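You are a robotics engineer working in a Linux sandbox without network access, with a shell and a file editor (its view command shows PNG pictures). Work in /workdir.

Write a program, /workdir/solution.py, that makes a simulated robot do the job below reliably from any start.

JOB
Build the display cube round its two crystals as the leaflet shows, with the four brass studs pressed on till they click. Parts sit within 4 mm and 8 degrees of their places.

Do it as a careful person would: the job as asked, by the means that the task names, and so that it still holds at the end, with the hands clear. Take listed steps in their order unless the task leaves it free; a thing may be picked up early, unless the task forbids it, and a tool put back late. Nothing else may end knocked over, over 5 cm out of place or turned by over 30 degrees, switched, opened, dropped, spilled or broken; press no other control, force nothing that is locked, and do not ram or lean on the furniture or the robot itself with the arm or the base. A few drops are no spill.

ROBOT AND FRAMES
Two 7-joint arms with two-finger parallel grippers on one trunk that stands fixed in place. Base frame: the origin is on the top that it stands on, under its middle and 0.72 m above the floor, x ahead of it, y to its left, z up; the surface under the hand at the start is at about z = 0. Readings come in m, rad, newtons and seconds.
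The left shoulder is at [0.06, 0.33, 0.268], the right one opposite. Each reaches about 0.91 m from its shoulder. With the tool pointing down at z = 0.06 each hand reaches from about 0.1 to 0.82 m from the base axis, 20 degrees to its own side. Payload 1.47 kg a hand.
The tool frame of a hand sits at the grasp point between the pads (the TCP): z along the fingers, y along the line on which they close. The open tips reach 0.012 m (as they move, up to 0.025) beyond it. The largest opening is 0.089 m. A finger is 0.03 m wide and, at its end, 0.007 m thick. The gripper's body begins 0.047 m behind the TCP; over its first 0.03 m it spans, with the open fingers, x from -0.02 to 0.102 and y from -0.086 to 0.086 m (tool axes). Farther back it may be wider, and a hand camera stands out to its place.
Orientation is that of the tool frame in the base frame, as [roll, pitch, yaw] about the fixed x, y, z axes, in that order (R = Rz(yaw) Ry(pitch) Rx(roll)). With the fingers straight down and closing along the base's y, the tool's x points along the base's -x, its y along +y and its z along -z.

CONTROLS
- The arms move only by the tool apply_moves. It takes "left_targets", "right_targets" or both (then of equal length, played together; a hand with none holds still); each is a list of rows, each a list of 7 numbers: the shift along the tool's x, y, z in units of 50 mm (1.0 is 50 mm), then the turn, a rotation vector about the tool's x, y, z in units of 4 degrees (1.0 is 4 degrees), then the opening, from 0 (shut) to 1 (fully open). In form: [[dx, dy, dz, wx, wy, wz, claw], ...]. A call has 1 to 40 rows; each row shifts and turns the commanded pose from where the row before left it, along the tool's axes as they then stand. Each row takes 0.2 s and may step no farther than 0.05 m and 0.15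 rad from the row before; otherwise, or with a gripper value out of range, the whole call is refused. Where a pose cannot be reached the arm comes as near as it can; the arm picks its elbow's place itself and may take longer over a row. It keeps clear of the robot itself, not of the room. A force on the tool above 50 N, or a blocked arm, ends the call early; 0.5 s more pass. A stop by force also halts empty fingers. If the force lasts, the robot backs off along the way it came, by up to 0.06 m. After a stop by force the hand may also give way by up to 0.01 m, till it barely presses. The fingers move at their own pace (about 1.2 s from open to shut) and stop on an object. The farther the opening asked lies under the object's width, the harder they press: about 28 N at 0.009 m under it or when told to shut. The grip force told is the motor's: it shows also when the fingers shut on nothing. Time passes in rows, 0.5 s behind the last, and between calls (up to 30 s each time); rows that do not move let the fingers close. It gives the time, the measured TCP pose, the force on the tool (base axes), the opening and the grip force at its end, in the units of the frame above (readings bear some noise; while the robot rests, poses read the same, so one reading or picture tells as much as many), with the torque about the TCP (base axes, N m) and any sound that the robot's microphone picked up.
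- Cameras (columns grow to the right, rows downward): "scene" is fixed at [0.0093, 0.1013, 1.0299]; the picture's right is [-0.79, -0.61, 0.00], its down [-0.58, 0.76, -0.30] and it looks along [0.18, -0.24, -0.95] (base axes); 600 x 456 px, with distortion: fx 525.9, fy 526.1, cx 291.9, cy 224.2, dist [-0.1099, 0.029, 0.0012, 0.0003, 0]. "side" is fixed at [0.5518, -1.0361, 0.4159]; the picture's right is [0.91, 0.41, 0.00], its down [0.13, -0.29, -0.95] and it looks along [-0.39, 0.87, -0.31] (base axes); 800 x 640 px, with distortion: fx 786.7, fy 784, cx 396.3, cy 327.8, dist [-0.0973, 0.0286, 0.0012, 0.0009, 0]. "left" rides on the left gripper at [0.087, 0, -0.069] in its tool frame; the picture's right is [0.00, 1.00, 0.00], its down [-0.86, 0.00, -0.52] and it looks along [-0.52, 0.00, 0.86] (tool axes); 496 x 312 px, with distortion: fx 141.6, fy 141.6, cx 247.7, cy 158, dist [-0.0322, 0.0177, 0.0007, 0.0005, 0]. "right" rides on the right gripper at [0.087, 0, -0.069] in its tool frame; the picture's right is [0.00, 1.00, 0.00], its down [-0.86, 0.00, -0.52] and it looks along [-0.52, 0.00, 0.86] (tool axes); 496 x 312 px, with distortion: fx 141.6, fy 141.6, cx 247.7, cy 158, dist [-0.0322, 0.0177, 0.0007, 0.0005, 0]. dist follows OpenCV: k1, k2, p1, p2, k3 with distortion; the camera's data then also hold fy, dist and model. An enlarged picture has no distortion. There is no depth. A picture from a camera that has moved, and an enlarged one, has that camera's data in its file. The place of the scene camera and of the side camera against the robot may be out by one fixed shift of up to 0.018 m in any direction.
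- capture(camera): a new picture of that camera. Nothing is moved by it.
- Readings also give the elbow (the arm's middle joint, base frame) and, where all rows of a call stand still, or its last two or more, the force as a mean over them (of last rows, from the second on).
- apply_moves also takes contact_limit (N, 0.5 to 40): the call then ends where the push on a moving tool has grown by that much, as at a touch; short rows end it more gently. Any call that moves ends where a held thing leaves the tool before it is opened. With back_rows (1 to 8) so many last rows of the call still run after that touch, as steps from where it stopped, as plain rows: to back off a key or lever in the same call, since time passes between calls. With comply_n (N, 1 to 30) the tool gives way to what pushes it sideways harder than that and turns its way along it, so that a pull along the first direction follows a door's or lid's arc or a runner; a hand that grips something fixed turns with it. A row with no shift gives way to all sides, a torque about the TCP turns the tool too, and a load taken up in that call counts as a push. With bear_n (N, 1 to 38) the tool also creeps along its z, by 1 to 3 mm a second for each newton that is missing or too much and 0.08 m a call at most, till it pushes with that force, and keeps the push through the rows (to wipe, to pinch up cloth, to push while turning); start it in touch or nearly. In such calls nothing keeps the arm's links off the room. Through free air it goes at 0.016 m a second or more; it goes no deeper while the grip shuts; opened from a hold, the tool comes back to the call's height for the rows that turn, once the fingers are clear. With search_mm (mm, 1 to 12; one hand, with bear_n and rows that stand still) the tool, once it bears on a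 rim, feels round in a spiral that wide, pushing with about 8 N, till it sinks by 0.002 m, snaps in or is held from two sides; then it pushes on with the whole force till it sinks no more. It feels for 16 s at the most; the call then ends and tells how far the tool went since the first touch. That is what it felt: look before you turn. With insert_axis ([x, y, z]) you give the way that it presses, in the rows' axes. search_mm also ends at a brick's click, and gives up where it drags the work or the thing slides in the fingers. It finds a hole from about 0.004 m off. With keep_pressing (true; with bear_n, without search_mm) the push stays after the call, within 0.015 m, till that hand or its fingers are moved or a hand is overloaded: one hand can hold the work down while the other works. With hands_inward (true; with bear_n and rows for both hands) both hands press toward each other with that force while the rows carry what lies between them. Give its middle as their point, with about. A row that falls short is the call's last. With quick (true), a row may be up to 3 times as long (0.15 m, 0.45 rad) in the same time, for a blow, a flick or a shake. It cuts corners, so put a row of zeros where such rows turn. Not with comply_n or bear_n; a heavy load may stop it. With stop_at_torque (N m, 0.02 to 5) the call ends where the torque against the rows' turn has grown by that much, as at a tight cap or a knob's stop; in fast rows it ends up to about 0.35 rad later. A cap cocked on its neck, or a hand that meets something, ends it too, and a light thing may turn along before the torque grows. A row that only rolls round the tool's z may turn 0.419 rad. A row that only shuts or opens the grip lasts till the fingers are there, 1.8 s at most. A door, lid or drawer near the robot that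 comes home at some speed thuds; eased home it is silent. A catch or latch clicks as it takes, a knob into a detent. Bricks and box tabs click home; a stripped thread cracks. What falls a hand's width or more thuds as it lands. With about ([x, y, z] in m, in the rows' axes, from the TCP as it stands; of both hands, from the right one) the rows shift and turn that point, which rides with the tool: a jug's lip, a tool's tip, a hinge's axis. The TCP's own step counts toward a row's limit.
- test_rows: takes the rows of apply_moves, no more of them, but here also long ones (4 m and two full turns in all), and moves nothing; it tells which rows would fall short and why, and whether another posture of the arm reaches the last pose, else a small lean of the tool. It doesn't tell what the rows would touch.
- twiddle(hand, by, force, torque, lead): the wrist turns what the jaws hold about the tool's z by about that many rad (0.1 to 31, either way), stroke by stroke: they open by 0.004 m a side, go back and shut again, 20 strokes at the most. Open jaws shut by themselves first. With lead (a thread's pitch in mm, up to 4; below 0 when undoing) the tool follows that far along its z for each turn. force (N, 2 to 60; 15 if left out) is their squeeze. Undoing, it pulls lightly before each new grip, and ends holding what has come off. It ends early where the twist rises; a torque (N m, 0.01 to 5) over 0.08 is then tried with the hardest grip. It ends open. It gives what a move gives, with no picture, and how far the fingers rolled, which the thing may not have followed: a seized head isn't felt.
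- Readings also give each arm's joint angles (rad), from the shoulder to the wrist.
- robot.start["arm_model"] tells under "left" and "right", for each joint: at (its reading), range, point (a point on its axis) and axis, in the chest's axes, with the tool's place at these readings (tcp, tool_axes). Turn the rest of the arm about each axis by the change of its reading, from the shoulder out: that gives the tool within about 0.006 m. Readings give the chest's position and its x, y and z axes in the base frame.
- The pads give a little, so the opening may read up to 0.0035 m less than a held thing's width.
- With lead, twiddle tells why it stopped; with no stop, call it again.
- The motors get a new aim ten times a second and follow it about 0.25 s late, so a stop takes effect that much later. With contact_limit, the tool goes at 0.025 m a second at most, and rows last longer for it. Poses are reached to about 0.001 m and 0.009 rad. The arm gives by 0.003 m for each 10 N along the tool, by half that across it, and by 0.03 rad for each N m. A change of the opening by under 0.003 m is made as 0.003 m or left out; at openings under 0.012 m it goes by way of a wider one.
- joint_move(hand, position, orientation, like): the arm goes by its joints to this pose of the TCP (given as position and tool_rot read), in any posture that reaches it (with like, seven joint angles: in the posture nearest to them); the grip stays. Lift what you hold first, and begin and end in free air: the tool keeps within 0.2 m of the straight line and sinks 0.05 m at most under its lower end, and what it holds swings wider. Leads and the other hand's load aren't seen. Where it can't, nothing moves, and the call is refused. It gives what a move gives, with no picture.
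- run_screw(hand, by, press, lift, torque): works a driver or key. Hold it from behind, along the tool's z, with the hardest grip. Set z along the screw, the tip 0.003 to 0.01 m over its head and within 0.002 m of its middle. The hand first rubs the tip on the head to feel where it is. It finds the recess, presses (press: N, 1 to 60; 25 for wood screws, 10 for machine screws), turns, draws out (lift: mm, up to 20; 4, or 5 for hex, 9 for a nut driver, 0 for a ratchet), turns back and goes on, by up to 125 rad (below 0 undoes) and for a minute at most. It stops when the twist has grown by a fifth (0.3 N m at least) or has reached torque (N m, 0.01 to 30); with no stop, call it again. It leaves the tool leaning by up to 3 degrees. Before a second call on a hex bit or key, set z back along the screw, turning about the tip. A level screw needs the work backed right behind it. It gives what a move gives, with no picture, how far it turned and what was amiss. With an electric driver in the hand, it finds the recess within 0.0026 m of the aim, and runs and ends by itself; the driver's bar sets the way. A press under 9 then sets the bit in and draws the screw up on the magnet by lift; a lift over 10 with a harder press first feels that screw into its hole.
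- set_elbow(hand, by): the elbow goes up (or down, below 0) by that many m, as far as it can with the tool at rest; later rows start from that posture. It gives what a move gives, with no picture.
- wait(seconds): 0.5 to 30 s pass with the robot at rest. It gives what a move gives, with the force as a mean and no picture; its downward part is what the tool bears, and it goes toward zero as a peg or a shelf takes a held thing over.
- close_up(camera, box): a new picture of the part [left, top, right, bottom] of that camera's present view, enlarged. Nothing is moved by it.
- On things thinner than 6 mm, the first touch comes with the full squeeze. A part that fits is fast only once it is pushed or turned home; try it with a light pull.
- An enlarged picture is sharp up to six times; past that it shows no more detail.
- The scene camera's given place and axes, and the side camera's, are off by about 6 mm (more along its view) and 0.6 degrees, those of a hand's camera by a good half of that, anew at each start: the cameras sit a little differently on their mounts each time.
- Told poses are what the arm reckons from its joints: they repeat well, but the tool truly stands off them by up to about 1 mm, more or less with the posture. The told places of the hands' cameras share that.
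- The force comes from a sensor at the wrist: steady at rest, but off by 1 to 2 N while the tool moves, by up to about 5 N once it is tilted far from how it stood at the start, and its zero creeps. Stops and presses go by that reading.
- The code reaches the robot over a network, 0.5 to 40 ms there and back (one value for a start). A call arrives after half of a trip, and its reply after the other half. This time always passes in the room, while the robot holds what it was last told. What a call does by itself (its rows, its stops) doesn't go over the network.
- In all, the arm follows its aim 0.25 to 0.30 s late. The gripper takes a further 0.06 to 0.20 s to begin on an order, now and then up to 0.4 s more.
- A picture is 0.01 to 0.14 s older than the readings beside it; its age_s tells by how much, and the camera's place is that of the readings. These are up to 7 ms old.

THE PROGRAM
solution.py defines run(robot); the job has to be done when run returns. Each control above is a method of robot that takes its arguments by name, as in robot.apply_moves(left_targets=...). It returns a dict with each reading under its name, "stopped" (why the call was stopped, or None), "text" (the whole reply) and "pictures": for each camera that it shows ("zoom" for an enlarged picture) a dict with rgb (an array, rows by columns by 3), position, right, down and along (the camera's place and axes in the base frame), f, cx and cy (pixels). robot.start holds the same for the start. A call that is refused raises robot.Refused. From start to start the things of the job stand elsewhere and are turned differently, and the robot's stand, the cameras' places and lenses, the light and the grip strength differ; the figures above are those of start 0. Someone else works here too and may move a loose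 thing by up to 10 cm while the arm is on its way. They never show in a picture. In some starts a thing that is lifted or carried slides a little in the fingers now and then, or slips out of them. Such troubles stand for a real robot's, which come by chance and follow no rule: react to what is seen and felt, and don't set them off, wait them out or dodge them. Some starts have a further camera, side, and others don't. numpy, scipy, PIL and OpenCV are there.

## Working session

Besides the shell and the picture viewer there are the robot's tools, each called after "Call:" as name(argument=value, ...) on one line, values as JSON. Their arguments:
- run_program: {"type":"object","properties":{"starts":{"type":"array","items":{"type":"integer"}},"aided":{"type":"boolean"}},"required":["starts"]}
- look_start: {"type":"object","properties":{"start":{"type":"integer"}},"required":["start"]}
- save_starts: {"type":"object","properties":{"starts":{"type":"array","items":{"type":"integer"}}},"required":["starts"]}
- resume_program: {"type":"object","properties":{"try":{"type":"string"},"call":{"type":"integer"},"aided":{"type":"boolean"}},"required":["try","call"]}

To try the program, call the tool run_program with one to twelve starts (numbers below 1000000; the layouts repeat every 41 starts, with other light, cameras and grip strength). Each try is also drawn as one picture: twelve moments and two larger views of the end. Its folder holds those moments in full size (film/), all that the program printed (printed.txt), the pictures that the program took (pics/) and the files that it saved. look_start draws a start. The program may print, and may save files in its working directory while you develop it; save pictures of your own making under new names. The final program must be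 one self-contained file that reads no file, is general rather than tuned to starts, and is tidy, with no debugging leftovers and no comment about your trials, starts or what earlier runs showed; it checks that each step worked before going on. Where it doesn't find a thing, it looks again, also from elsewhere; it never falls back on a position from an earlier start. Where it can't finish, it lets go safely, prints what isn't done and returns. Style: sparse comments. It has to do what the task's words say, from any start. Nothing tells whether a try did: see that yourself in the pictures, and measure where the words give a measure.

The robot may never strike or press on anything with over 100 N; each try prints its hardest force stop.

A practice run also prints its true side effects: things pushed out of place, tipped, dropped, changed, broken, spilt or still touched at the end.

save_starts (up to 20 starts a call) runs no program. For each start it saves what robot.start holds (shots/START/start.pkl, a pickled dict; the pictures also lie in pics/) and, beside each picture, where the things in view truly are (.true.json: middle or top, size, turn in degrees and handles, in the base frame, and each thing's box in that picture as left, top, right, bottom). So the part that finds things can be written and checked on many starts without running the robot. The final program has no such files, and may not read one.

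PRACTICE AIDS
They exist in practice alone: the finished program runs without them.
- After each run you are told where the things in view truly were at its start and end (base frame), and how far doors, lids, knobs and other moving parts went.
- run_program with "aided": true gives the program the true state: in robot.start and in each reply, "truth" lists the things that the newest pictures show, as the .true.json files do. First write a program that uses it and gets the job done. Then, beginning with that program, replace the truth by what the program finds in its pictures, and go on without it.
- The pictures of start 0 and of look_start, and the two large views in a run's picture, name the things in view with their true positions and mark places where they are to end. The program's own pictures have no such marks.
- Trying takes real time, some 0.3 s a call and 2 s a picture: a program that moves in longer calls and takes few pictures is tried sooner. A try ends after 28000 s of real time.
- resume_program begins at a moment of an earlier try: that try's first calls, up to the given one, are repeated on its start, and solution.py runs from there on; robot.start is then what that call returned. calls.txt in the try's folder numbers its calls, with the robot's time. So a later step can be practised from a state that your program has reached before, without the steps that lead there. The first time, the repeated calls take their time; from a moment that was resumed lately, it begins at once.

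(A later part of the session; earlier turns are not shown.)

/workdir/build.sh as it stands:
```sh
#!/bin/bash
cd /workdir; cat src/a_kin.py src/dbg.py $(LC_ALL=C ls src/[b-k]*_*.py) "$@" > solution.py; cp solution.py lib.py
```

```bash
cd /workdir && cat src/i_job.py
```

```text
# ---------------------------------------------------------------- handling parts

class Load:
    def __init__(self, part, way, pose):
        self.part, self.way, self.pose, self.home = part, way, pose, part.pose
        self.across = 1 if way.grip.yaw == ALONG else 0  # the part's axis along which the fingers close
        self.box = self.view = self.taken = None  # a picture of it in the hand, and its pose then
        self.slide, self.fits = 0.0, False
        self.turn = np.eye(4)  # how it is to stand in its place

    def tool_at(self, place, height, aside=(0, 0)):
        """The tool's pose with the part so far above its place, and beside it."""
        return moved(place.pose() @ flat(*aside) @ self.turn @ inv(self.pose), height * UP)


class Handler(Finder):
    def sight(self, arm, part):
        """Measures a loose part from where the hand is; tells whether it is there."""
        kind = part.kind
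        view = arm.zoom(round_about(part.corners(), .012))
        turns = [0] if kind.round else np.radians(np.arange(-90, 90, 7.5) if kind is CLIP else [-4, -2, 0, 2, 4])
        reach, give = .012, (.003, .003, 1e-5, 1e-4, 1e-4, 1e-4 if kind.round else .06)
        if kind.upright_pane:
            reach, give = (.01, 0), (.003, 1e-4, 1e-5, 1e-4, .02, .06)
        score, pose = sweep(kind.shape, [view], part.pose, reach, .001, turns)
        pose, quality = fit(kind.shape, [view], pose, give)
        snap("sight " + kind.name, view, (kind.shape, pose))  # DEBUG
        log("  sight", kind.name, mm(pose), "off", mm(inv(part.pose) @ pose), round(score, 2), round(quality, 2), terr(kind, pose))  # DEBUG
        if quality > .45:
            part.pose = pose
        return quality > .45

    def pick(self, parts, plan):
        """Takes up one of the parts as plan says; gives the arm and the rest of the plan."""
        for _ in range(5):
            part, way, *onward = plan(parts)
            parts, kind, arm = [part], part.kind, way.arm
            log("pick", kind.name, round(np.degrees(kind.lean)), arm.name, way.tilt, way.grip.width, round(way.opening - way.grip.width, 3), "relay" if onward[0] is not None else "", onward[1:], max(a.reply["time"] for a in self.arms))  # DEBUG
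            self.send(arm, way.posture, way.opening)
            planned = part.pose
            if not self.sight(arm, part):
                arm.barred.append(planned @ way.tool)
                raise Lost(part)
            if norm(planned[:3, 3] - part.at) < .004 and norm(turn_between(planned, part.pose)) < .08:
                break
        goal = part.pose @ way.tool
        outside = moved(goal, way.away)
        if arm.glide(outside) and arm.glide(goal, contact_limit=6):
            arm.grip(0)
            if kind.round:
                part.pose = part.pose @ flat(0, 0, way.yaw - ACROSS)
            arm.load = Load(part, way, inv(arm.T) @ part.pose)
        log("  gap", arm.gap, arm.force, mm(inv(goal) @ arm.T), arm.reply["stopped"])  # DEBUG
        if not (arm.load and arm.holding()):
            arm.load = None
            arm.barred.append(goal)
            arm.grip(way.opening)
            arm.glide(outside)
            raise Lost(part)
        self.centre_load(arm)
        arm.glide(outside, step=.012)
        log("  lifted", arm.gap, arm.force, arm.reply["stopped"])  # DEBUG
        self.confirm_hold(arm)
        mishap(self, arm, None)  # DEBUG
        return arm, *onward

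    def centre_load(self, arm):
        """The fingers square the part up and centre it; the picture tells where along them it lies."""
        load = arm.load
        kind, side = load.part.kind, load.across
        pose = load.pose.copy()
        pose[1, 3] = 0
        axis = pose[:3, side] * np.sign(pose[1, side])
        if load.way.grip.yaw is not None or kind.round:
            pose[:3, :3] = rot(np.cross(axis, [0, 1, 0])) @ pose[:3, :3]
        load.box = arm.camera_at(arm.T).box_round(round_about(load.part.corners(), .008))
        load.view = arm.view(load.box)
        give = vec(.001, 1e-5 if kind.upright_pane else .001, 1e-5, 1e-4, 1e-4, 1e-4)
        give[side] = .0005
        seen, quality = fit(kind.shape, [load.view], arm.T @ pose, give)
        snap("grip " + kind.name, load.view, (kind.shape, seen))  # DEBUG
        log("  grip", mm(inv(arm.T @ pose) @ seen), round(quality, 2), terr(kind, seen))  # DEBUG
        load.pose = inv(arm.T) @ seen if quality > .45 else pose
        load.taken = arm.T @ load.pose

    def check_load(self, arm):
        """Notes how far the part has slid in the fingers; of a pane it only tells whether it is as it was."""
        self.confirm_hold(arm)
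        load = arm.load
        view = arm.view(load.box)
        slide, alike = slide_between(load.part.kind.shape, load.taken, load.view, view)
        if alike > .3 and not load.part.kind.upright_pane:
            load.pose = inv(arm.T) @ moved(arm.T @ load.pose, (load.slide - slide) * UP)
            load.slide = slide
        snap("load " + load.part.kind.name, view, (load.part.kind.shape, arm.T @ load.pose))  # DEBUG
        log("  load", round(slide * 1e3, 1), round(alike, 2), arm.gap, terr(load.part.kind, arm.T @ load.pose))  # DEBUG
        return alike > .45 and abs(slide) < .0012

    def check_foot(self, arm):
        """Measures the foot of a pane that hangs from the fingers."""
        kind, pose = arm.load.part.kind, arm.T @ arm.load.pose
        shape, ends = foot_shape(kind), put(pose, np.outer([-.5, .5], [0, kind.body[0][1], 0]))
        view = arm.zoom(ends[[np.argmin(norm(ends - put(arm.T, arm.eye[:3, 3])))]])
        _, seen = sweep(shape, [view], pose, (.001, .009), .0005)
        seen, quality = fit(shape, [view], seen, (.0005, .002, 1e-5, 1e-5, 1e-5, 1e-5), (.001, .0007))
        snap("foot " + kind.name, view, (shape, seen))  # DEBUG
        log("  foot", mm(inv(pose) @ seen), round(quality, 2), terr(kind, seen))  # DEBUG
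        if quality > .5:
            arm.load.pose = inv(arm.T) @ seen

    def bring(self, arm, target, any_turn=False, tilt=None):
        """Carries the load to above its place; gives the way in and out there."""
        load = arm.load
        grip, part = load.way.grip, load.part
        self.make_room(arm)
        yaws, tilt = self.yaws(None if any_turn else grip.yaw), load.way.tilt if tilt is None else tilt
        way = self.way(arm, part, target, grip, yaws, tilt) or self.way(arm, part, target, grip, yaws, tilt, TIGHT)
        if not way:
            raise Stuck(f"the {part.kind.name} can't be brought to its place")
        self.travel(arm, way.posture)
        load.turn = flat(0, 0, way.yaw - (ACROSS if part.kind.round else load.way.yaw))
        return way

    def let_go(self, arm, way):
        load = arm.load
        arm.press(arm.T, 1)
        self.confirm_hold(arm)
        load.part.pose = arm.T @ load.pose
        arm.grip(way.opening)
        arm.load = None
        arm.glide(moved(arm.aim, way.away), step=.012)

    def set_down(self, arm, spot):
        part = arm.load.part
        way = self.bring(arm, spot, any_turn=not part.kind.upright_pane)
        self.check_load(arm)
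        goal = spot @ arm.load.turn @ inv(arm.load.pose)
        arm.glide(moved(goal, (.026 if part.kind.upright_pane else .008) * UP), contact_limit=6)
        arm.glide(moved(goal, -.005 * UP), step=.001, contact_limit=3)
        log("  set down", mm(inv(spot @ arm.load.turn) @ arm.T @ arm.load.pose), arm.force, arm.reply["stopped"])  # DEBUG
        self.let_go(arm, way)
        part.pose = flat(*part.at[:2], yaw_of(part.pose), spot[2, 3])

    def stand_up(self, part):
        """Turns a fallen part toward upright, about the line on which the fingers close, and sets it down."""
        arm, spot, tilt = self.pick([part], lambda _: self.turn_plan(part))
        way = self.bring(arm, spot, True, tilt)
        self.confirm_hold(arm)
        goal = spot @ way.tool
        goal = moved(goal, -put(goal @ arm.load.pose, part.kind.shape.corners)[:, 2].min() * UP)
        arm.glide(moved(goal, .012 * UP), contact_limit=6)
        arm.glide(moved(goal, -.005 * UP), step=.001, contact_limit=3)
        log("  stood", mm(inv(goal) @ arm.T), arm.force, arm.reply["stopped"])  # DEBUG
        snap("stood", arm.view(arm.load.box), (part.kind.shape, arm.T @ arm.load.pose))  # DEBUG
        self.let_go(arm, way)
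        part.pose = flat(*part.at[:2])
        raise Lost(part)

    def shove(self, part):
        """Pushes a small part that no hand can take toward the open; failing that, allows the failed grips again."""
        stroke = part.kind.base in SMALL and self.shove_plan(part)
        if not stroke:
            if not any(arm.shunned or arm.barred for arm in self.arms):
                raise Trouble(f"no hand can take the {part.kind.name}")
            for arm in self.arms:
                arm.shunned, arm.barred = [], []
            return
        arm, posture, start, stop, end = stroke
        log("shove", part.kind.name, arm.name, mm(part.pose), mm(start), mm(stop))  # DEBUG
        self.send(arm, posture, 0)
        if arm.glide(start, contact_limit=5) and arm.glide(stop, step=.004, contact_limit=6):
            part.pose = moved(part.pose, end - part.at)
            arm.glide(moved(stop, .004 * unit((start - stop)[:3, 3])))
        arm.barred.append(start)
        log("  shoved", mm(arm.T), arm.force, arm.reply["stopped"])  # DEBUG
        arm.glide(moved(arm.aim, .06 * UP), step=.012)
        raise Lost(part)

    def put_aside(self, arm):
        """Sets the load down again: a pane in its slot, anything else on an open spot or where it came from."""
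        load = arm.load
        for spot in ([] if load.part.kind.upright_pane else self.free_spots(load.part)) + [load.home]:
            try:
                return self.set_down(arm, spot)
            except (Stuck, NoWay):
                continue
        raise Trouble(f"there is nowhere to put the {load.part.kind.name}")


# ---------------------------------------------------------------- the job

class Place:
    """Where one part belongs: on the part of another place, or midway between several."""

    def __init__(self, kind, bases, offset):
        self.kind, self.bases, self.offset = kind, bases, offset
        self.part, self.clicked = None, False

    def holds(self, part):
        off = inv(self.pose()) @ part.pose
        square = self.kind.round or abs(wrap(yaw_of(off), np.pi)) < .12
        return part.kind is self.kind and norm(off[:2, 3]) < .004 and abs(off[2, 3]) < .004 and lean_of(off) < .04 and square

    def pose(self):
        poses = [base.part.pose @ self.offset for base in self.bases]
        at = np.array([T[:3, 3] for T in poses])
        if len(poses) == 1:
            return flat(*at[0, :2], yaw_of(poses[0]), at[0, 2])
        along = at[2:].mean(0) - at[:2].mean(0)
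        return flat(*at.mean(0)[:2], np.arctan2(along[1], along[0]), at[:, 2].mean())


class Job(Handler):
    def __init__(self, robot):
        super().__init__(robot)
        self.ground = ground = Place(PLINTH, [], None)
        self.unseated = None
        sides = [Place(SIDE, [ground], flat(x, 0, 0, FLOOR)) for x in (-SIDE_X, SIDE_X)]
        clips = [Place(CLIP, [side], flat(0, y, 0, PANE_HEIGHT)) for side in sides for y in (-TAB_Y, TAB_Y)]
        self.places = [Place(TALL, [ground], flat(-RING_X, RING_Y, 0, FLOOR)),
                       Place(SQUAT, [ground], flat(RING_X, RING_Y, 0, FLOOR)),
                       Place(MIRROR, [ground], flat(0, BACK_Y, np.pi / 2, FLOOR)), *sides, *clips,
                       Place(TOP, clips, flat(0, 0, 0, CLIP_BODY)),
                       *[Place(STUD, [clip], flat(0, 0, 0, CLIP_BODY + GLASS)) for clip in clips]]

    def measure(self, arm, part, view, reach):
        """Measures the plinth, or a part that is already on it; tells whether it was seen."""
        kind, screens, windows = part.kind, self.screens(part), (.0015, .001, .0007)
        give = {PLINTH: vec(.001, .001, 1e-5, 1e-5, 1e-5, .005), SIDE: vec(.0005, .001, 1e-5, 1e-5, .015, .005),
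                CLIP: vec(.002, .002, 1e-5, 1e-5, 1e-5, .02), TOP: vec(.002, .002, .001, .005, .005, .01)
                }.get(kind, vec(.001, .001, .001, .01, .01, 1e-5 if kind.round else .01))
        if kind.upright_pane and abs(put(inv(part.pose), view.T[:3, 3])[0]) < .03:
            give[1], reach = 1e-5, (reach, 0)
        pose, quality = fit(kind.shape, [view], part.pose, give, windows, screens)
        _, start = sweep(kind.shape, [view], part.pose, reach, .001, screens=screens)
        other, merit = fit(kind.shape, [view], start, give, windows, screens)
        if merit > quality + .12:
            pose, quality = other, merit
        snap("measure " + kind.name, view, (kind.shape, pose))  # DEBUG
        log("  measure", kind.name, mm(inv(self.the(PLINTH).pose) @ pose), round(quality, 2), terr(kind, pose))  # DEBUG
        if quality > .4:
            self.shift(part, pose)
        return quality > .4

    def measure_bases(self, arm, place):
        view = arm.zoom(round_about(np.vstack([base.part.corners() for base in place.bases]), .005))
        for base in place.bases:
            self.measure(arm, base.part, view, .003)

    def height_left(self, arm, place):
        self.confirm_hold(arm)
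        log("  at", mm(inv(place.pose() @ arm.load.turn) @ arm.T @ arm.load.pose), arm.force, arm.gap)  # DEBUG
        return (arm.T @ arm.load.pose)[2, 3] - place.pose()[2, 3]

    def feel_foot(self, arm, place):
        """Touches both ends of the channel with a pane's foot, which tells how the pane hangs in the fingers."""
        load, depth, aside, touches = arm.load, place.kind.depth, .012, []
        arm.glide(moved(arm.aim, max(depth + .045 - self.height_left(arm, place), 0) * UP))
        height = depth + .045
        for along in (-aside, aside):
            arm.glide(load.tool_at(place, height, (0, along)), contact_limit=6)
            arm.glide(load.tool_at(place, depth - .008, (0, along)), step=.0015, contact_limit=3)
            touches.append(self.height_left(arm, place))
            height = touches[0] + .013
            arm.glide(load.tool_at(place, touches[-1] + .013, (0, along)))
        turn = (touches[0] - touches[1]) / (place.kind.body[0][1] - 2 * aside + .004)
        grip = frame(load.way.grip.hold * UP)
        swing = frame(R=rot([turn * (abs(turn) > .012) * np.sign(load.turn[0, 0]), 0, 0]))
        load.pose = load.pose @ grip @ swing @ inv(grip) @ frame((depth - np.mean(touches)) * UP)
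        load.view, load.taken = arm.view(load.box), arm.T @ load.pose
        log("  felt", np.round(touches, 4), round(np.degrees(turn), 1), terr(place.kind, load.taken))  # DEBUG

    def lower_pane(self, arm, place):
        """Lowers a pane into its channel, moving away from an end that it comes down on."""
        load, depth, along = arm.load, place.kind.depth, 0.0
        for n, across in enumerate(.001 * vec(0, 0, 0, 0, 0, 1, -1, 0, 1, -1)):
            if not self.check_load(arm) or n in (4, 7):
                self.feel_foot(arm, place)
                along = 0.0
            arm.glide(load.tool_at(place, depth + .018, (across, along)), contact_limit=6)
            self.check_foot(arm)
            self.measure_bases(arm, place)
            arm.settle(load.tool_at(place, depth + .016, (across, along)))
            mouth = place.pose()[:3, 3] + depth * UP
            unburdened, hanging = arm.force, arm.twist_about(mouth)
            arm.glide(load.tool_at(place, -.003, (across, along)), step=.001, contact_limit=3)
            arm.bear_down(load.tool_at(place, 0, (across, along)), 4, unburdened)
            if self.height_left(arm, place) < depth - .009:
                return True
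            twist = (arm.twist_about(mouth) - hanging) @ place.pose()[:3, 0]
            along -= .0012 * np.sign(twist) * (abs(twist) > .04)
            log("  MISSED", twist, along)  # DEBUG
            arm.glide(moved(arm.aim, .03 * UP), step=.005)
        return False

    def lower_part(self, arm, place):
        """Lowers a part into its ring or onto its tab or pins, trying round about if it doesn't go down."""
        load, kind = arm.load, place.kind
        play = .0035 if kind is STUD else .002

        def short():
            if self.height_left(arm, place) > play:
                self.check_load(arm)
            return self.height_left(arm, place)

        for aside in .0013 * vec([0, 0], [0, 0], [0, 1], [0, -1], [1, 0], [-1, 0], [0, 2], [0, -2], [2, 0], [-2, 0]):
            self.check_load(arm)
            arm.glide(load.tool_at(place, kind.depth + .018, aside), contact_limit=6)
            self.check_load(arm)
            self.measure_bases(arm, place)
            arm.settle(load.tool_at(place, kind.depth + .016, aside))
            unburdened, goal = arm.force, load.tool_at(place, -.003, aside)
            arm.glide(goal, step=.001, contact_limit=3)
            if short() < kind.depth - .002 or kind in SMALL:
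                for force in (4, 7):
                    goal = arm.bear_down(goal, force, unburdened)
                if short() > play + .001 and kind in SMALL:
                    arm.feel_in(10)
                if short() < play:
                    return True
            log("  MISSED")  # DEBUG
            arm.glide(moved(arm.aim, .015 * UP), step=.005)
        return False

    def fit_in(self, arm, place):
        part, plinth = arm.load.part, self.the(PLINTH)
        kind = part.kind
        way = self.bring(arm, place.pose())
        if not self.measure(arm, plinth, arm.zoom(plinth.corners()), .006):
            arm.shunned.append(way.posture)
            raise Lost(plinth)
        arm.heard = ""
        if not (self.lower_pane if kind.upright_pane else self.lower_part)(arm, place):
            arm.glide(arm.load.tool_at(place, kind.lift), step=.012)
            raise Stuck(f"the {kind.name} doesn't go in")
        self.let_go(arm, way)
        part.pose = moved(part.pose, (place.pose()[2, 3] - part.at[2]) * UP)
        place.clicked = "snap" in arm.heard
        if not self.measure(arm, part, arm.zoom(round_about(part.corners(), .01)), .003) and not kind.upright_pane:
            raise Lost(part)
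        self.finish(arm, part, place)

    def finish(self, arm, part, place):
        if part.kind.upright_pane:
            self.inspect(arm, part, place)
        if part.kind is STUD and not place.clicked:
            self.click_home(arm, part)
        part.placed, place.part = True, part

    def inspect(self, arm, pane, place):
        """Looks at a pane from the side, to see that it stands square in its channel and where along it."""
        plinth = self.the(PLINTH)
        sides = [down(yaw_of(pane.pose) + a + b, tilt) for b in (0, .4, -.4) for tilt in (0, .3, -.3) for a in (0, np.pi)]
        goals = [frame(pane.at + .06 * UP - R @ vec(-.025, 0, .135), R) for R in sides]
        found = self.space(arm, .012).postures(goals, arm.q)
        if not found:
            return
        self.send(arm, min(found, key=lambda f: f[2] + .05 * f[0])[1])
        self.measure(arm, plinth, arm.zoom(plinth.corners()), .003)
        view, shape, screens = arm.zoom(round_about(pane.corners(), .015)), pane.kind.shape, self.screens()
        seat = place.pose() @ flat(0, 0, np.pi * (abs(wrap(yaw_of(pane.pose) - yaw_of(place.pose()))) > 1))
        pose, quality = fit(shape, [view], seat, (.0003, .002, 1e-5, 1e-5, .015, .005), screens=screens)
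        _, start = sweep(shape, [view], moved(seat, .011 * UP), .012, .002, np.radians(range(-14, 15, 2)), screens, (1, 2))
        other, merit = fit(shape, [view], start, (.0003, .002, .002, .03, .01, .005), (.003, .002, .001, .0007), screens)
        snap("inspect", view, (shape, pose))  # DEBUG
        log("  inspect", mm(inv(seat) @ pose), round(quality, 2), terr(pane.kind, pose), mm(inv(seat) @ other), round(merit, 2))  # DEBUG
        if merit > max(quality + .15, .45) and (lean_of(other) > .05 or other[2, 3] > seat[2, 3] + .005):
            pane.pose = other
            raise Stuck(f"the {pane.kind.name} isn't down in its channel")
        if quality > .4:
            pane.pose = pose

    def click_home(self, arm, stud):
        """Presses the stud on with the shut fingertips."""
        R, above, arm.heard = arm.aim[:3, :3], arm.aim, ""
        for _ in range(2):
            pose = frame(stud.at + STUD.height * UP - R @ fingertip(R), R)
            arm.grip(0)
            arm.glide(moved(pose, .012 * UP))
            arm.glide(moved(pose, -.004 * UP), step=.002, contact_limit=4)
            log("  touch", mm(inv(pose) @ arm.T), arm.force)  # DEBUG
            for force in (7, 13, 19, 25, 31, 36):
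                arm.press(pose, force)
                log("  press", force, mm(inv(pose) @ arm.T), arm.force)  # DEBUG
                if "snap" in arm.heard:
                    break
            arm.press(pose, 1)
            arm.glide(above)
            arm.grip(.04)
            self.measure(arm, stud, arm.zoom(round_about(stud.corners(), .01)), .003)
            if "snap" in arm.heard:
                return
        raise Stuck("the stud doesn't click")

    def fetch(self, place):
        """Takes up a part for this place, or does what has to come before that."""
        target = place.pose()
        loose = sorted((p for p in self.every(place.kind) if not p.placed), key=lambda p: norm(p.at - target[:3, 3]))
        fallen = [p for p in loose if p.kind.lean]
        if place.holds(loose[0]) and loose[0] is not self.unseated:
            _, way, _ = self.plan(loose[:1], target)
            self.send(way.arm, way.posture, way.opening)
            self.finish(way.arm, loose[0], place)
        elif fallen:
            self.stand_up(fallen[0])
        else:
            arm, spot = self.pick(loose, lambda parts: self.plan(parts, target))
            arm.load.fits = spot is None
            if spot is not None:
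                self.set_down(arm, spot)

    def clear_site(self):
        """Moves a small part that the walls would put out of reach to an open spot; tells whether there was one."""
        for part in self.every(CLIP) + self.every(STUD):
            self.parts.append(Part(CUBE, self.the(PLINTH).pose))
            spots = [] if part.kind.lean or self.in_reach(part, TIGHT) else self.free_spots(part)
            self.parts.pop()
            if spots and self.in_reach(part, AWKWARD):
                self.set_down(*self.pick([part], lambda _: self.shift_plan(part, spots)))
                return True
        return False

    def hints(self, part, place):
        """Where a part that has just been lost is likely to be."""
        near = part.kind is place.kind and norm((part.at - place.pose()[:3, 3])[:2]) < .03
        return [place.pose()] if near else [part.pose] if part.kind.base in SMALL else []

    def step(self, place):
        arm = next((a for a in self.arms if a.load), None)
        if self.lost and (arm is None or self.lost[0].kind is PLINTH):
            self.find_again(self.hints(self.lost[0], place))
        elif arm and (self.lost or not arm.load.fits):
            self.put_aside(arm)
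        elif arm:
            self.fit_in(arm, place)
        elif all(part.placed for part in self.every(place.kind)):
            self.look_for(place.kind)
        else:
            try:
                if not (place.kind in (TALL, MIRROR) and self.clear_site()):
                    self.fetch(place)
            except OutOfReach as trouble:
                self.shove(trouble.part)

    def build(self):
        self.prepare()
        self.ground.part = self.the(PLINTH)
        for place in self.places:
            doom(self.robot, place)  # DEBUG
            for _ in range(24):
                try:
                    self.step(place)
                except Lost as trouble:
                    log("LOST", trouble)  # DEBUG
                    tell(self.robot, trouble.part.kind.name)  # DEBUG
                    self.lost += [trouble.part] * (trouble.part not in self.lost)
                except Stuck as trouble:
                    log("TROUBLE", trouble)  # DEBUG
                    self.unseated = min(self.every(place.kind), key=lambda p: norm(p.at - place.pose()[:3, 3]))
                    for arm in self.arms:
                        if arm.load:
                            arm.load.fits = False
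                except NoWay as trouble:
                    log("TROUBLE", trouble)  # DEBUG
                if place.part:
                    break
            else:
                raise Trouble(f"the {place.kind.name} doesn't get to its place")

    def stand_back(self):
        """Sets down what a hand still holds and takes both hands away."""
        for arm in sorted(self.arms, key=lambda a: a.load is None):
            try:
                if arm.load:
                    self.put_aside(arm)
                self.rise(arm)
                self.make_room(arm.other)
            except Trouble as trouble:
                print(trouble)


def run(robot):
    robot = Spy(robot)  # DEBUG
    job = Job(robot)
    try:
        job.build()
    except (Trouble, robot.Refused) as trouble:
        print("stopped:", trouble)
    job.stand_back()
    left = [place.kind.name for place in job.places if place.part is None]
    print("not done: " + ", ".join(left) if left else "the cube is built")
```

```bash
cd /workdir && cp -r src src_bak3 && sed -i "s/^MISHAP={.*}  # DEBUG/MISHAP={}  # DEBUG/" src/dbg.py && grep -n "^MISHAP" src/dbg.py && ./build.sh && python -c "import solution" && cat src/h_move.py src/hh_find.py
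```

```text
24:MISHAP={}  # DEBUG


# ---------------------------------------------------------------- moving about

class Mover(Bench):
    def space(self, arm, margin):
        load = None
        if arm.load:
            load = arm.load.part.kind.balls()
            load[:, :3] = put(arm.load.pose, load[:, :3])
        return Space(arm, self.obstacles(arm.load and arm.load.part), load=load, margin=margin)

    def confirm_hold(self, arm):
        if arm.load and not arm.holding():
            part, arm.load = arm.load.part, None
            part.pose = flat(*arm.T[:2, 3])
            log("  DROPPED", part.kind.name, mm(arm.T), arm.reply["stopped"])  # DEBUG
            raise Lost(part)

    def travel(self, arm, posture):
        """Takes the arm, with what it holds, to this posture by a clear route."""
        for _ in range(4):
            path = (self.space(arm, .012).route(arm.q, posture, self.rng)
                    or self.space(arm, .006).route(arm.q, posture, self.rng))
            if path is None:
                break
            mishap(self, arm, path)  # DEBUG
            there = arm.swing(path, self.space(arm, .006))
            self.confirm_hold(arm)
            if there:
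                return
        arm.shunned.append(posture)
        raise NoWay(f"the {arm.name} arm finds no way")

    def rise(self, arm):
        """Takes the hand straight up from among the things, as far as that is clear."""
        for height in (.2, .16, .12):
            goal = moved(arm.T, (height - arm.T[2, 3]) * UP)
            if height > arm.T[2, 3] + .01 and self.space(arm, 0).slide(arm.q, goal) is not None:
                arm.glide(goal)
                return

    def make_room(self, arm):
        rest = self.resting(arm.other)
        if np.abs(arm.other.q - rest).max() > .2:
            if Space(arm.other, []).room(rest)[0] < .01:
                self.travel(arm, self.resting(arm))
            self.travel(arm.other, rest)

    def send(self, arm, posture, gap=MAX_GAP):
        """Takes an empty hand to a posture; first its fingers are set, where nothing is in their way."""
        self.make_room(arm)
        swept = np.vstack([hand_balls(g) for g in np.linspace(arm.gap, gap, 7)])
        if Space.apart(put(arm.T, swept[None, :, :3]), swept[:, 3], self.obstacles())[0] < .004:
            self.rise(arm)
        if abs(gap - arm.claw * MAX_GAP) > .0005:
            arm.grip(gap)
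        self.travel(arm, posture)

    def stations(self, arm):
        """Postures from which the camera sees the plinth from all round, from near and far."""
        space = Space(arm, self.obstacles(), MAX_GAP, margin=.012, other=self.resting(arm.other))
        near, over, far = (0, vec(.05, 0, .085)), (.6, vec(0, 0, .15)), (.3, vec(-.05, 0, .29))
        chosen = []
        for k, first in enumerate((near, over, far, near, over, near, far, over)):
            goals = [frame(self.the(PLINTH).at + (RIM + rise) * UP - R @ back, R)
                     for tilt, back in (first, near, over) for rise in (0, .04)
                     for R in [down(k * np.pi / 4 + d, tilt) for d in (0, .3, -.3)]]
            found = space.postures(goals, chosen[-1] if chosen else arm.q)
            chosen += [min(found, key=lambda f: f[2] + .1 * f[0])[1]] if found else []
        return chosen

    def calibrate(self, arm):
        """Finds how the hand's camera sits on its mount, by looking at the plinth from several sides."""
        plinth = self.the(PLINTH)
        stations = self.stations(arm)
        if len(stations) < 4:
            return
        sights, known, height = [], plinth.pose, 0.0
        for k, posture in enumerate(sorted(stations, key=lambda q: q[6])):
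            self.send(arm, posture)
            view = arm.zoom(round_about(plinth.corners(), .012))
            pose, quality = seek_plinth(view, moved(plinth.pose, height * UP))
            snap("cal", view, (PLINTH.shape, pose))  # DEBUG
            log("cal", arm.name, mm(pose), round(quality, 2))  # DEBUG
            if quality > .7:
                sights.append((view, match(PLINTH.shape, view, pose, .001)))
                plinth.pose, height = flat(*pose[:2, 3], yaw_of(pose)), pose[2, 3]
            elif k > len(sights) or len(stations) == 4:
                raise Lost(plinth)
        spread = vec(.004, .004, .006, .008, .008, .008, .01, .01, .001, .002, .002, .05)

        def errors(x):
            pose, mount = plinth.pose @ nudge(x[6:] * spread[6:]), nudge(x[:6] * spread[:6])
            return np.concatenate([.3 * x] + [.3 * misfit(v, pose, m, v.told @ mount) for v, m in sights])

        best = least_squares(errors, np.zeros(12), loss="soft_l1", f_scale=.5)
        log("mount", best.x * spread * 1e3, np.median(np.abs(best.fun)) / .3, np.percentile(np.abs(best.fun), 90) / .3)  # DEBUG
        if np.percentile(np.abs(best.fun), 85) > .3 * 1.6:
            raise Lost(plinth)
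        arm.mount = best.x[:6] * spread[:6]
        seen = plinth.pose @ nudge(best.x[6:] * spread[6:])
        shift = seen[:3, 3] - known[:3, 3]
        if not self.builders or norm(shift) > .005:
            shift[:2] = 0
        arm.bias = arm.bias + shift
        arm.T, arm.aim = moved(arm.T, -shift), moved(arm.aim, -shift)
        plinth.pose = flat(*(seen[:3, 3] - shift)[:2], yaw_of(seen))
        log("bias", arm.bias * 1e3, mm(plinth.pose))  # DEBUG
        self.builders.append(arm)


# ---------------------------------------------------------------- looking round

BIG, PANES, SMALL = (PLINTH, RACK, TOP), (MIRROR, SIDE), (TALL, SQUAT, STUD, CLIP)
KIT = BIG + PANES + SMALL


class Finder(Mover):
    tours = -1

    def look(self, view, table=None):
        return Look(view, self.blinds(view), table)

    def first_look(self):
        """Finds the leaflet, which marks out the work place."""
        looks = [self.look(View(self.robot.start["pictures"][a.name], a)) for a in self.arms]
        looks.append(self.look(View(self.robot.start["pictures"]["scene"])))
        ahead = norm((GRID[..., :2] - [.3, 0]) / [.4, .8]) < 1
        plinth = scan(PLINTH, looks, ahead, 1)[0][1]
        found = [sweep(SHEET.shape, [look.view for look in looks], pose, (.1, .03), .01, np.radians(range(-8, 9, 2)))
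                 for _, pose in scan(SHEET, looks, ahead & (norm(GRID - plinth[:3, 3]) < .6), 3)]
        self.parts.append(Part(SHEET, max(found, key=lambda f: f[0])[1]))

    def in_view(self, view, cells, posture=None):
        """Which of these places on the table the camera shows well."""
        eye = view.T[:3, 3]
        seen = view.inside(view.pixels(cells), 8) & (norm(cells - eye) < 1.6 * eye[2])
        seen &= in_sight(view, cells, self.blinds(view, posture) + [0, 0, 0, .012])
        for part in self.parts:
            if part.kind.height > .06 and not self.holder(part):
                seen &= ~part.kind.shape.bulk.hides(put(inv(part.pose), cells), put(inv(part.pose), eye))
        return seen

    def next_outlook(self, cells, wanted, used):
        """The arm and posture whose camera shows most of what is wanted, from a place not used yet."""
        sheet, best = self.the(SHEET).pose @ flat(*vec(.045, .04) * [0, 1, -1][self.tours % 3]), (0.0, None, None)
        for arm in self.arms:
            spots = [put(sheet, [x, y, .38]) for x in np.arange(-.3, .5, .13) for y in (-.24, -.36, -.48, -.6)]
            spots = [p for p in spots if .18 < norm(p[:2] - arm.kin.shoulder[:2]) < .56
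                     and all(norm(p - eye) > .05 for eye in used)]
            turns = [down(yaw_of(sheet) + k * np.pi / 2, .8) for k in range(4)]
            goals = [frame(p - R @ arm.eye[:3, 3], R) for p in spots for R in turns]
            tried = set()
            for i, q, cost in self.space(arm, .02).postures(goals, arm.q):
                if i not in tried:
                    tried.add(i)
                    gain = wanted @ self.in_view(arm.camera_at(goals[i]), cells, q) / (1.5 + cost)
                    best = max(best, (gain, arm, q), key=lambda b: b[0])
        return best[1:]

    def look_round(self, near=None):
        """Pictures of the work place from one outlook after another: the whole view and its enlarged parts."""
        x, y = np.meshgrid(np.arange(-.42, .56, .025), np.arange(-.68, -.04, .025))
        cells = put(self.the(SHEET).pose, np.c_[x.ravel(), y.ravel(), np.full(x.size, .005)])
        cells = cells[np.min([distance(b, cells) for b in self.stand + self.the(SHEET).blocks()], 0) > 0]
        wanted, used = np.where(cells[:, 0] > -.02, 1.0, .2), []
        if near is not None:
            wanted *= np.where(norm(cells[:, :2] - near[:2]) < .14, 1, .03)
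        for arm in self.arms:
            self.rise(arm)
        self.tours += 1
        for _ in range(9):
            arm, posture = self.next_outlook(cells, wanted, used)
            if arm is None:
                return
            used.append(put(arm.kin.fk(posture), arm.eye[:3, 3]))
            try:
                self.travel(arm, posture)
            except NoWay:
                continue
            whole = self.look(arm.view())
            seen = self.in_view(whole.view, cells)
            uv, size, tiles = whole.view.pixels(cells), whole.view.size * .36, []
            least = .02 * (wanted @ seen)
            for corner in np.stack(np.meshgrid(*[[0, .32, .64]] * 2), -1).reshape(-1, 2) * whole.view.size:
                inside = seen & ((uv > corner + 2) & (uv < corner + size - 2)).all(1)
                if wanted @ inside > least:
                    tiles.append(self.look(arm.view([*map(float, corner), *map(float, corner + size)]), whole.table))
            around = whole.view.pixels(round_about(np.vstack([cells, cells + .03 * UP]), .015))
            wanted[seen] *= np.where(whole.view.inside(around).reshape(8, -1).all(0), .15, .7)[seen]
            log("outlook", arm.name, mm(whole.view.T), len(tiles), (wanted > .5).sum(), arm.reply["time"])  # DEBUG
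            yield whole, tiles

    def work_zone(self, points):
        x, y, _ = np.moveaxis(put(inv(self.the(SHEET).pose), points), -1, 0)
        return (x > -.5) & (x < .58) & (y > -.75) & (y < .06) & (points[..., 0] > -.09)

    def spot_big(self, kind, whole, tiles):
        views = [tile.view for tile in tiles]
        turns = [a + b for a in (-6, -3, 0, 3, 6) for b in range(0, 360, {PLINTH: 180, RACK: 90, TOP: 360}[kind])]
        last = [(.5, p.pose) for p in self.lost if p.kind is kind]
        for score, pose in scan(kind, [whole], self.work_zone(GRID), 2) + last:
            if score > .25:
                seen = align(kind, views, pose, .036, .004, turns)
                yield seen._replace(merit=seen.merit * np.sqrt(score))

    def spot_panes(self, rack, tiles):
        """The panes that stand in the slots of a rack at this pose."""
        for kind, slot in zip((MIRROR, SIDE, SIDE), SLOTS):
            seen = align(kind, [tile.view for tile in tiles], rack @ slot, .01, .002, (-2, 0, 2))
            if seen.merit > .2:
                yield seen._replace(pose=rack @ slot)

    def spot_small(self, tile):
        view = tile.view
        bare = view.open & (tile.fine(self.work_zone(tile.ground)) > .5)
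        for part in self.parts:
            if part.placed or part.kind.base not in SMALL:
                bare &= ~silhouette(view, part.kind.shape.bodies, part.pose, .003)
        for kind, blob, middle in tile.blobs(bare):
            at = view.on_level(middle, .55 * kind.height)[0]
            seen = align(kind, [view], flat(*at[:2]), .008, .001, [0] if kind.round else range(0, 180, 10))
            shape = silhouette(view, kind.shape.solids, seen.pose)
            if shape.any() and bare[shape].mean() > .75 and blob[shape].mean() > .22:
                yield seen._replace(merit=seen.merit * shape[blob].mean() ** 2)

    def spot_fallen(self, kind, tile):
        """Where this kind may lie, any way up: on the table or on one of the big parts."""
        view = tile.view
        for under in [None] + [p for p in self.parts if p.kind in BIG and not self.holder(p)]:
            if under is None:
                z, bare = 0.0, tile.fine(self.work_zone(tile.ground)) > .5
                covers = [(p.kind.shape.bodies, p.pose) for p in self.parts]
            else:
                z = under.at[2] + SURFACE[under.kind]
                bare = silhouette(view, [brick(*under.kind.body[0][:2], 0, .015)], moved(under.pose, SURFACE[under.kind] * UP))
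                covers = [([s for s in p.kind.shape.solids if s.rings[..., 2].max() > SURFACE.get(p.kind, 0)], p.pose)
                          for p in self.parts]
            for solids, pose in covers:
                bare &= ~silhouette(view, solids, pose, .002)
            bare &= view.open
            for tint, blob, middle in tile.blobs(bare, z) if bare.sum() > 400 else ():
                if tint is kind or {tint, kind} == {STUD, SQUAT}:
                    for form in kind.forms:
                        at = view.on_level(middle, z + form.height / 2)[0]
                        seen = align(form, [view], flat(*at[:2], 0, z), .008, .002)
                        shape = silhouette(view, form.shape.solids, seen.pose)
                        yield seen._replace(merit=seen.merit * shape[blob].mean() * min(4 * blob[shape].mean(), 1))

    def screens(self, without=None):
        return [(s, p.pose) for p in self.parts if p.placed and p is not without for s in p.kind.shape.solids] + [
            (s, a.T @ a.load.pose) for a in self.arms if a.load and a.load.part is not without
            for s in a.load.part.kind.shape.solids]

    def close_views(self, kind, pose):
        """Enlarged pictures, from two sides, of where such a part may be."""
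        points = round_about(put(pose, kind.shape.corners), .025)
        at, back = points.mean(0), .075 + max(kind.radius, kind.height / 2)
        goals = [frame(at - R @ vec(0, 0, back + rise), R) for rise in (0, .05, .11, .17)
                 for tilt in (.1, .45, -.2) for R in [down(yaw, tilt) for yaw in self.yaws(None)]]
        views, screens = [], self.screens()
        for arm in sorted(self.builders, key=lambda a: norm(a.T[:3, 3] - at)):
            eyes = np.array([put(goal, arm.eye[:3, 3]) for goal in goals])
            usable = np.array([not any(s.hides(put(inv(T), [at]), put(inv(T), eye)) for s, T in screens) for eye in eyes])
            space = Space(arm, self.obstacles(), MAX_GAP, margin=.012, other=self.resting(arm.other))
            while len(views) < 2:
                for view in views:
                    usable &= norm(unit(eyes - at) - unit(view.T[:3, 3] - at)) > .55
                found = [(cost + .012 * i, q) for i, q, cost in space.postures(goals, arm.q) if usable[i]]
                if not found:
                    break
                self.send(arm, min(found, key=lambda f: f[0])[1])
                views.append(arm.zoom(points))
        return views

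    def examine(self, kind, pose):
        """Looks closely for a part that rests near pose, any way up; tells whether it is there."""
        views, screens = self.close_views(kind, pose), self.screens()
        if not views:
            return False
        if kind is TOP:
            found = [align(TOP, views, moved(pose, rise * UP), .03, .003, range(-20, 21, 2), screens) for rise in (0, .007, .014)]
            start = max(found, key=lambda s: s.merit).pose
            pose, quality = fit(TOP.shape, views, start, (.004, .004, .004, .08, .08, .04), (.006, .004, .002, .001), screens)
            found = [Sighting(quality - .2, TOP, pose)]
        else:
            found = [align_in_each(form, views, pose, None if kind in SMALL else [0], screens) for form in kind.forms]
        merit, form, pose = max(found, key=lambda s: s.merit * (1 if s.kind.lean else .75))
        log("  examine", kind.name, [(round(np.degrees(s.kind.lean)), round(float(s.merit), 2)) for s in found], mm(pose), terr(form, pose))  # DEBUG
        [snap("examine " + kind.name, view, (form.shape, pose)) for view in views]  # DEBUG
        there = merit > .3 and all(norm(pose[:3, 3] - p.at) > .012 for p in self.every(kind))
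        self.parts += [Part(form, pose)] * int(there)
        return there

    def search(self, kind, outlooks):
        """Examines each spot where the pictures may show such a small part, till none is missing."""
        tried = [p.at for p in self.parts if p.kind.base in SMALL]
        for _, tiles in outlooks:
            keep("look_%d" % max(a.reply["time"] for a in self.arms), [_, *tiles])  # DEBUG
            for merit, form, pose in sorted((s for t in tiles for s in self.spot_fallen(kind, t)), key=lambda s: -s.merit):
                if merit > .2 and all(norm(pose[:3, 3] - at) > .016 for at in tried):
                    log("  guess", round(merit, 2), round(np.degrees(form.lean)), mm(pose), terr(form, pose))  # DEBUG
                    tried.append(pose[:3, 3])
                    if self.examine(kind, pose) and not self.missing([kind]):
                        return

    def missing(self, kinds):
        return [kind for kind in kinds if len(self.every(kind)) < kind.count]

    def adopt(self, sightings, least):
        """Takes the best sightings for parts, as long as they are short of the kit and stand free."""
        for merit, kind, pose in sorted(sightings, key=lambda s: -s.merit):
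            log("   seen", kind.name, round(merit, 2), mm(pose)) if merit > .12 and self.lost and kind is self.lost[0].kind else 0  # DEBUG
            rivals = [p for p in self.parts if (p.kind.base in SMALL) == (kind in SMALL)]
            gaps = [.04 if kind not in SMALL else .028 if p.kind is kind else .018 for p in rivals]
            free = all(norm(pose[:3, 3] - p.at) > gap for p, gap in zip(rivals, gaps))
            if merit > least and free and self.missing([kind]):
                self.parts.append(Part(kind, pose))

    def renew_rack(self, outlooks):
        """Finds the rack together with the panes that are still in it."""
        out = sum(p.placed or self.holder(p) is not None for p in self.parts if p.kind in PANES)
        found = []
        for whole, tiles in outlooks:
            for rack in self.spot_big(RACK, whole, tiles):
                panes = list(self.spot_panes(rack.pose, tiles))
                found += [(rack.merit + sum(p.merit for p in panes), [rack, *panes])] * (len(panes) + out == len(SLOTS))
        if found:
            self.parts = [p for p in self.parts if p.placed or self.holder(p) or p.kind not in (RACK, *PANES)]
            self.parts += [Part(s.kind, s.pose) for s in max(found, key=lambda f: f[0])[1]]

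    def recognise(self, outlooks, fresh):
        """Adds the missing parts that these pictures show."""
        self.adopt([s for kind in self.missing((PLINTH, TOP)) for o in fresh for s in self.spot_big(kind, *o)], .18)
        if self.missing(PANES):
            self.renew_rack(fresh)
        if self.missing(SMALL) and not self.missing(BIG):
            self.adopt([s for _, tiles in outlooks for tile in tiles for s in self.spot_small(tile)], .28)

    def survey(self, kinds, tour, outlooks):
        """Goes on with the tour, keeping its pictures, till all parts of these kinds are found; tells whether they are."""
        while self.missing(kinds) and (outlook := next(tour, None)):
            outlooks.append(outlook)
            keep("look_%d" % self.arms[0].other.reply["time"] + "_%d" % self.arms[0].reply["time"], [outlook[0], *outlook[1]]) if self.lost or len(outlooks) > 4 else 0  # DEBUG
            self.recognise(outlooks, [outlook])
        return not self.missing(kinds)

    def review(self, outlooks):
        """Goes through the pictures again, now that the cameras' mounts are known."""
        sheet, known = self.the(SHEET), self.parts
        views = [tile.view for _, tiles in outlooks for tile in tiles]
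        pose, quality = fit(SHEET.shape, views, sheet.pose, (.01, .01, 1e-5, 1e-5, 1e-5, .02), (.015, .01, .006))
        log("leaflet", mm(sheet.pose), mm(pose), quality)  # DEBUG
        sheet.pose = pose if quality > .5 else sheet.pose
        self.parts = [sheet, self.the(PLINTH)]
        self.recognise(outlooks, outlooks)
        if self.missing(BIG + PANES):
            self.parts = [p for p in known if p.kind not in SMALL]
            self.recognise(outlooks, [])

    def look_for(self, kind, near=None):
        for near in (near, near, None):
            if kind in SMALL:
                self.search(kind, self.look_round(near))
            else:
                self.survey([kind], self.look_round(near), [])
            if not self.missing([kind]):
                return
        raise Trouble(f"can't find the {kind.name}")

    def find_again(self, hints):
        """Finds the first of the lost parts, trying these poses before looking round."""
        part, kind = self.lost[0], self.lost[0].kind.base
        self.parts = [p for p in self.parts if p is not part]
        for arm in self.arms:
            self.rise(arm)
        if not any(self.examine(kind, pose) for pose in hints):
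            self.look_for(kind, part.at)
        if kind is PLINTH:
            found = self.the(PLINTH)
            self.parts[self.parts.index(found)] = part
            self.shift(part, found.pose)
        del self.lost[0]

    def prepare(self):
        self.first_look()
        for _ in range(4):
            self.parts, self.builders = [self.the(SHEET)], []
            tour, outlooks = self.look_round(), []
            if not self.survey(BIG + PANES, tour, outlooks):
                continue
            log("surveyed", *[p.kind.name[:2] + terr(p.kind, p.pose)[:-3] for p in self.parts])  # DEBUG
            try:
                for arm in self.arms:
                    self.calibrate(arm)
            except (Lost, NoWay) as trouble:
                log("LOST", trouble)  # DEBUG
                continue
            self.review(outlooks)
            self.survey(SMALL, tour, outlooks)
            for kind in self.missing(SMALL):
                self.search(kind, outlooks)
            log("reviewed", *[p.kind.name[:2] + terr(p.kind, p.pose)[:-3] for p in self.parts])  # DEBUG
            return
        raise Trouble("the plinth, the rack and the panes can't all be made out")
```

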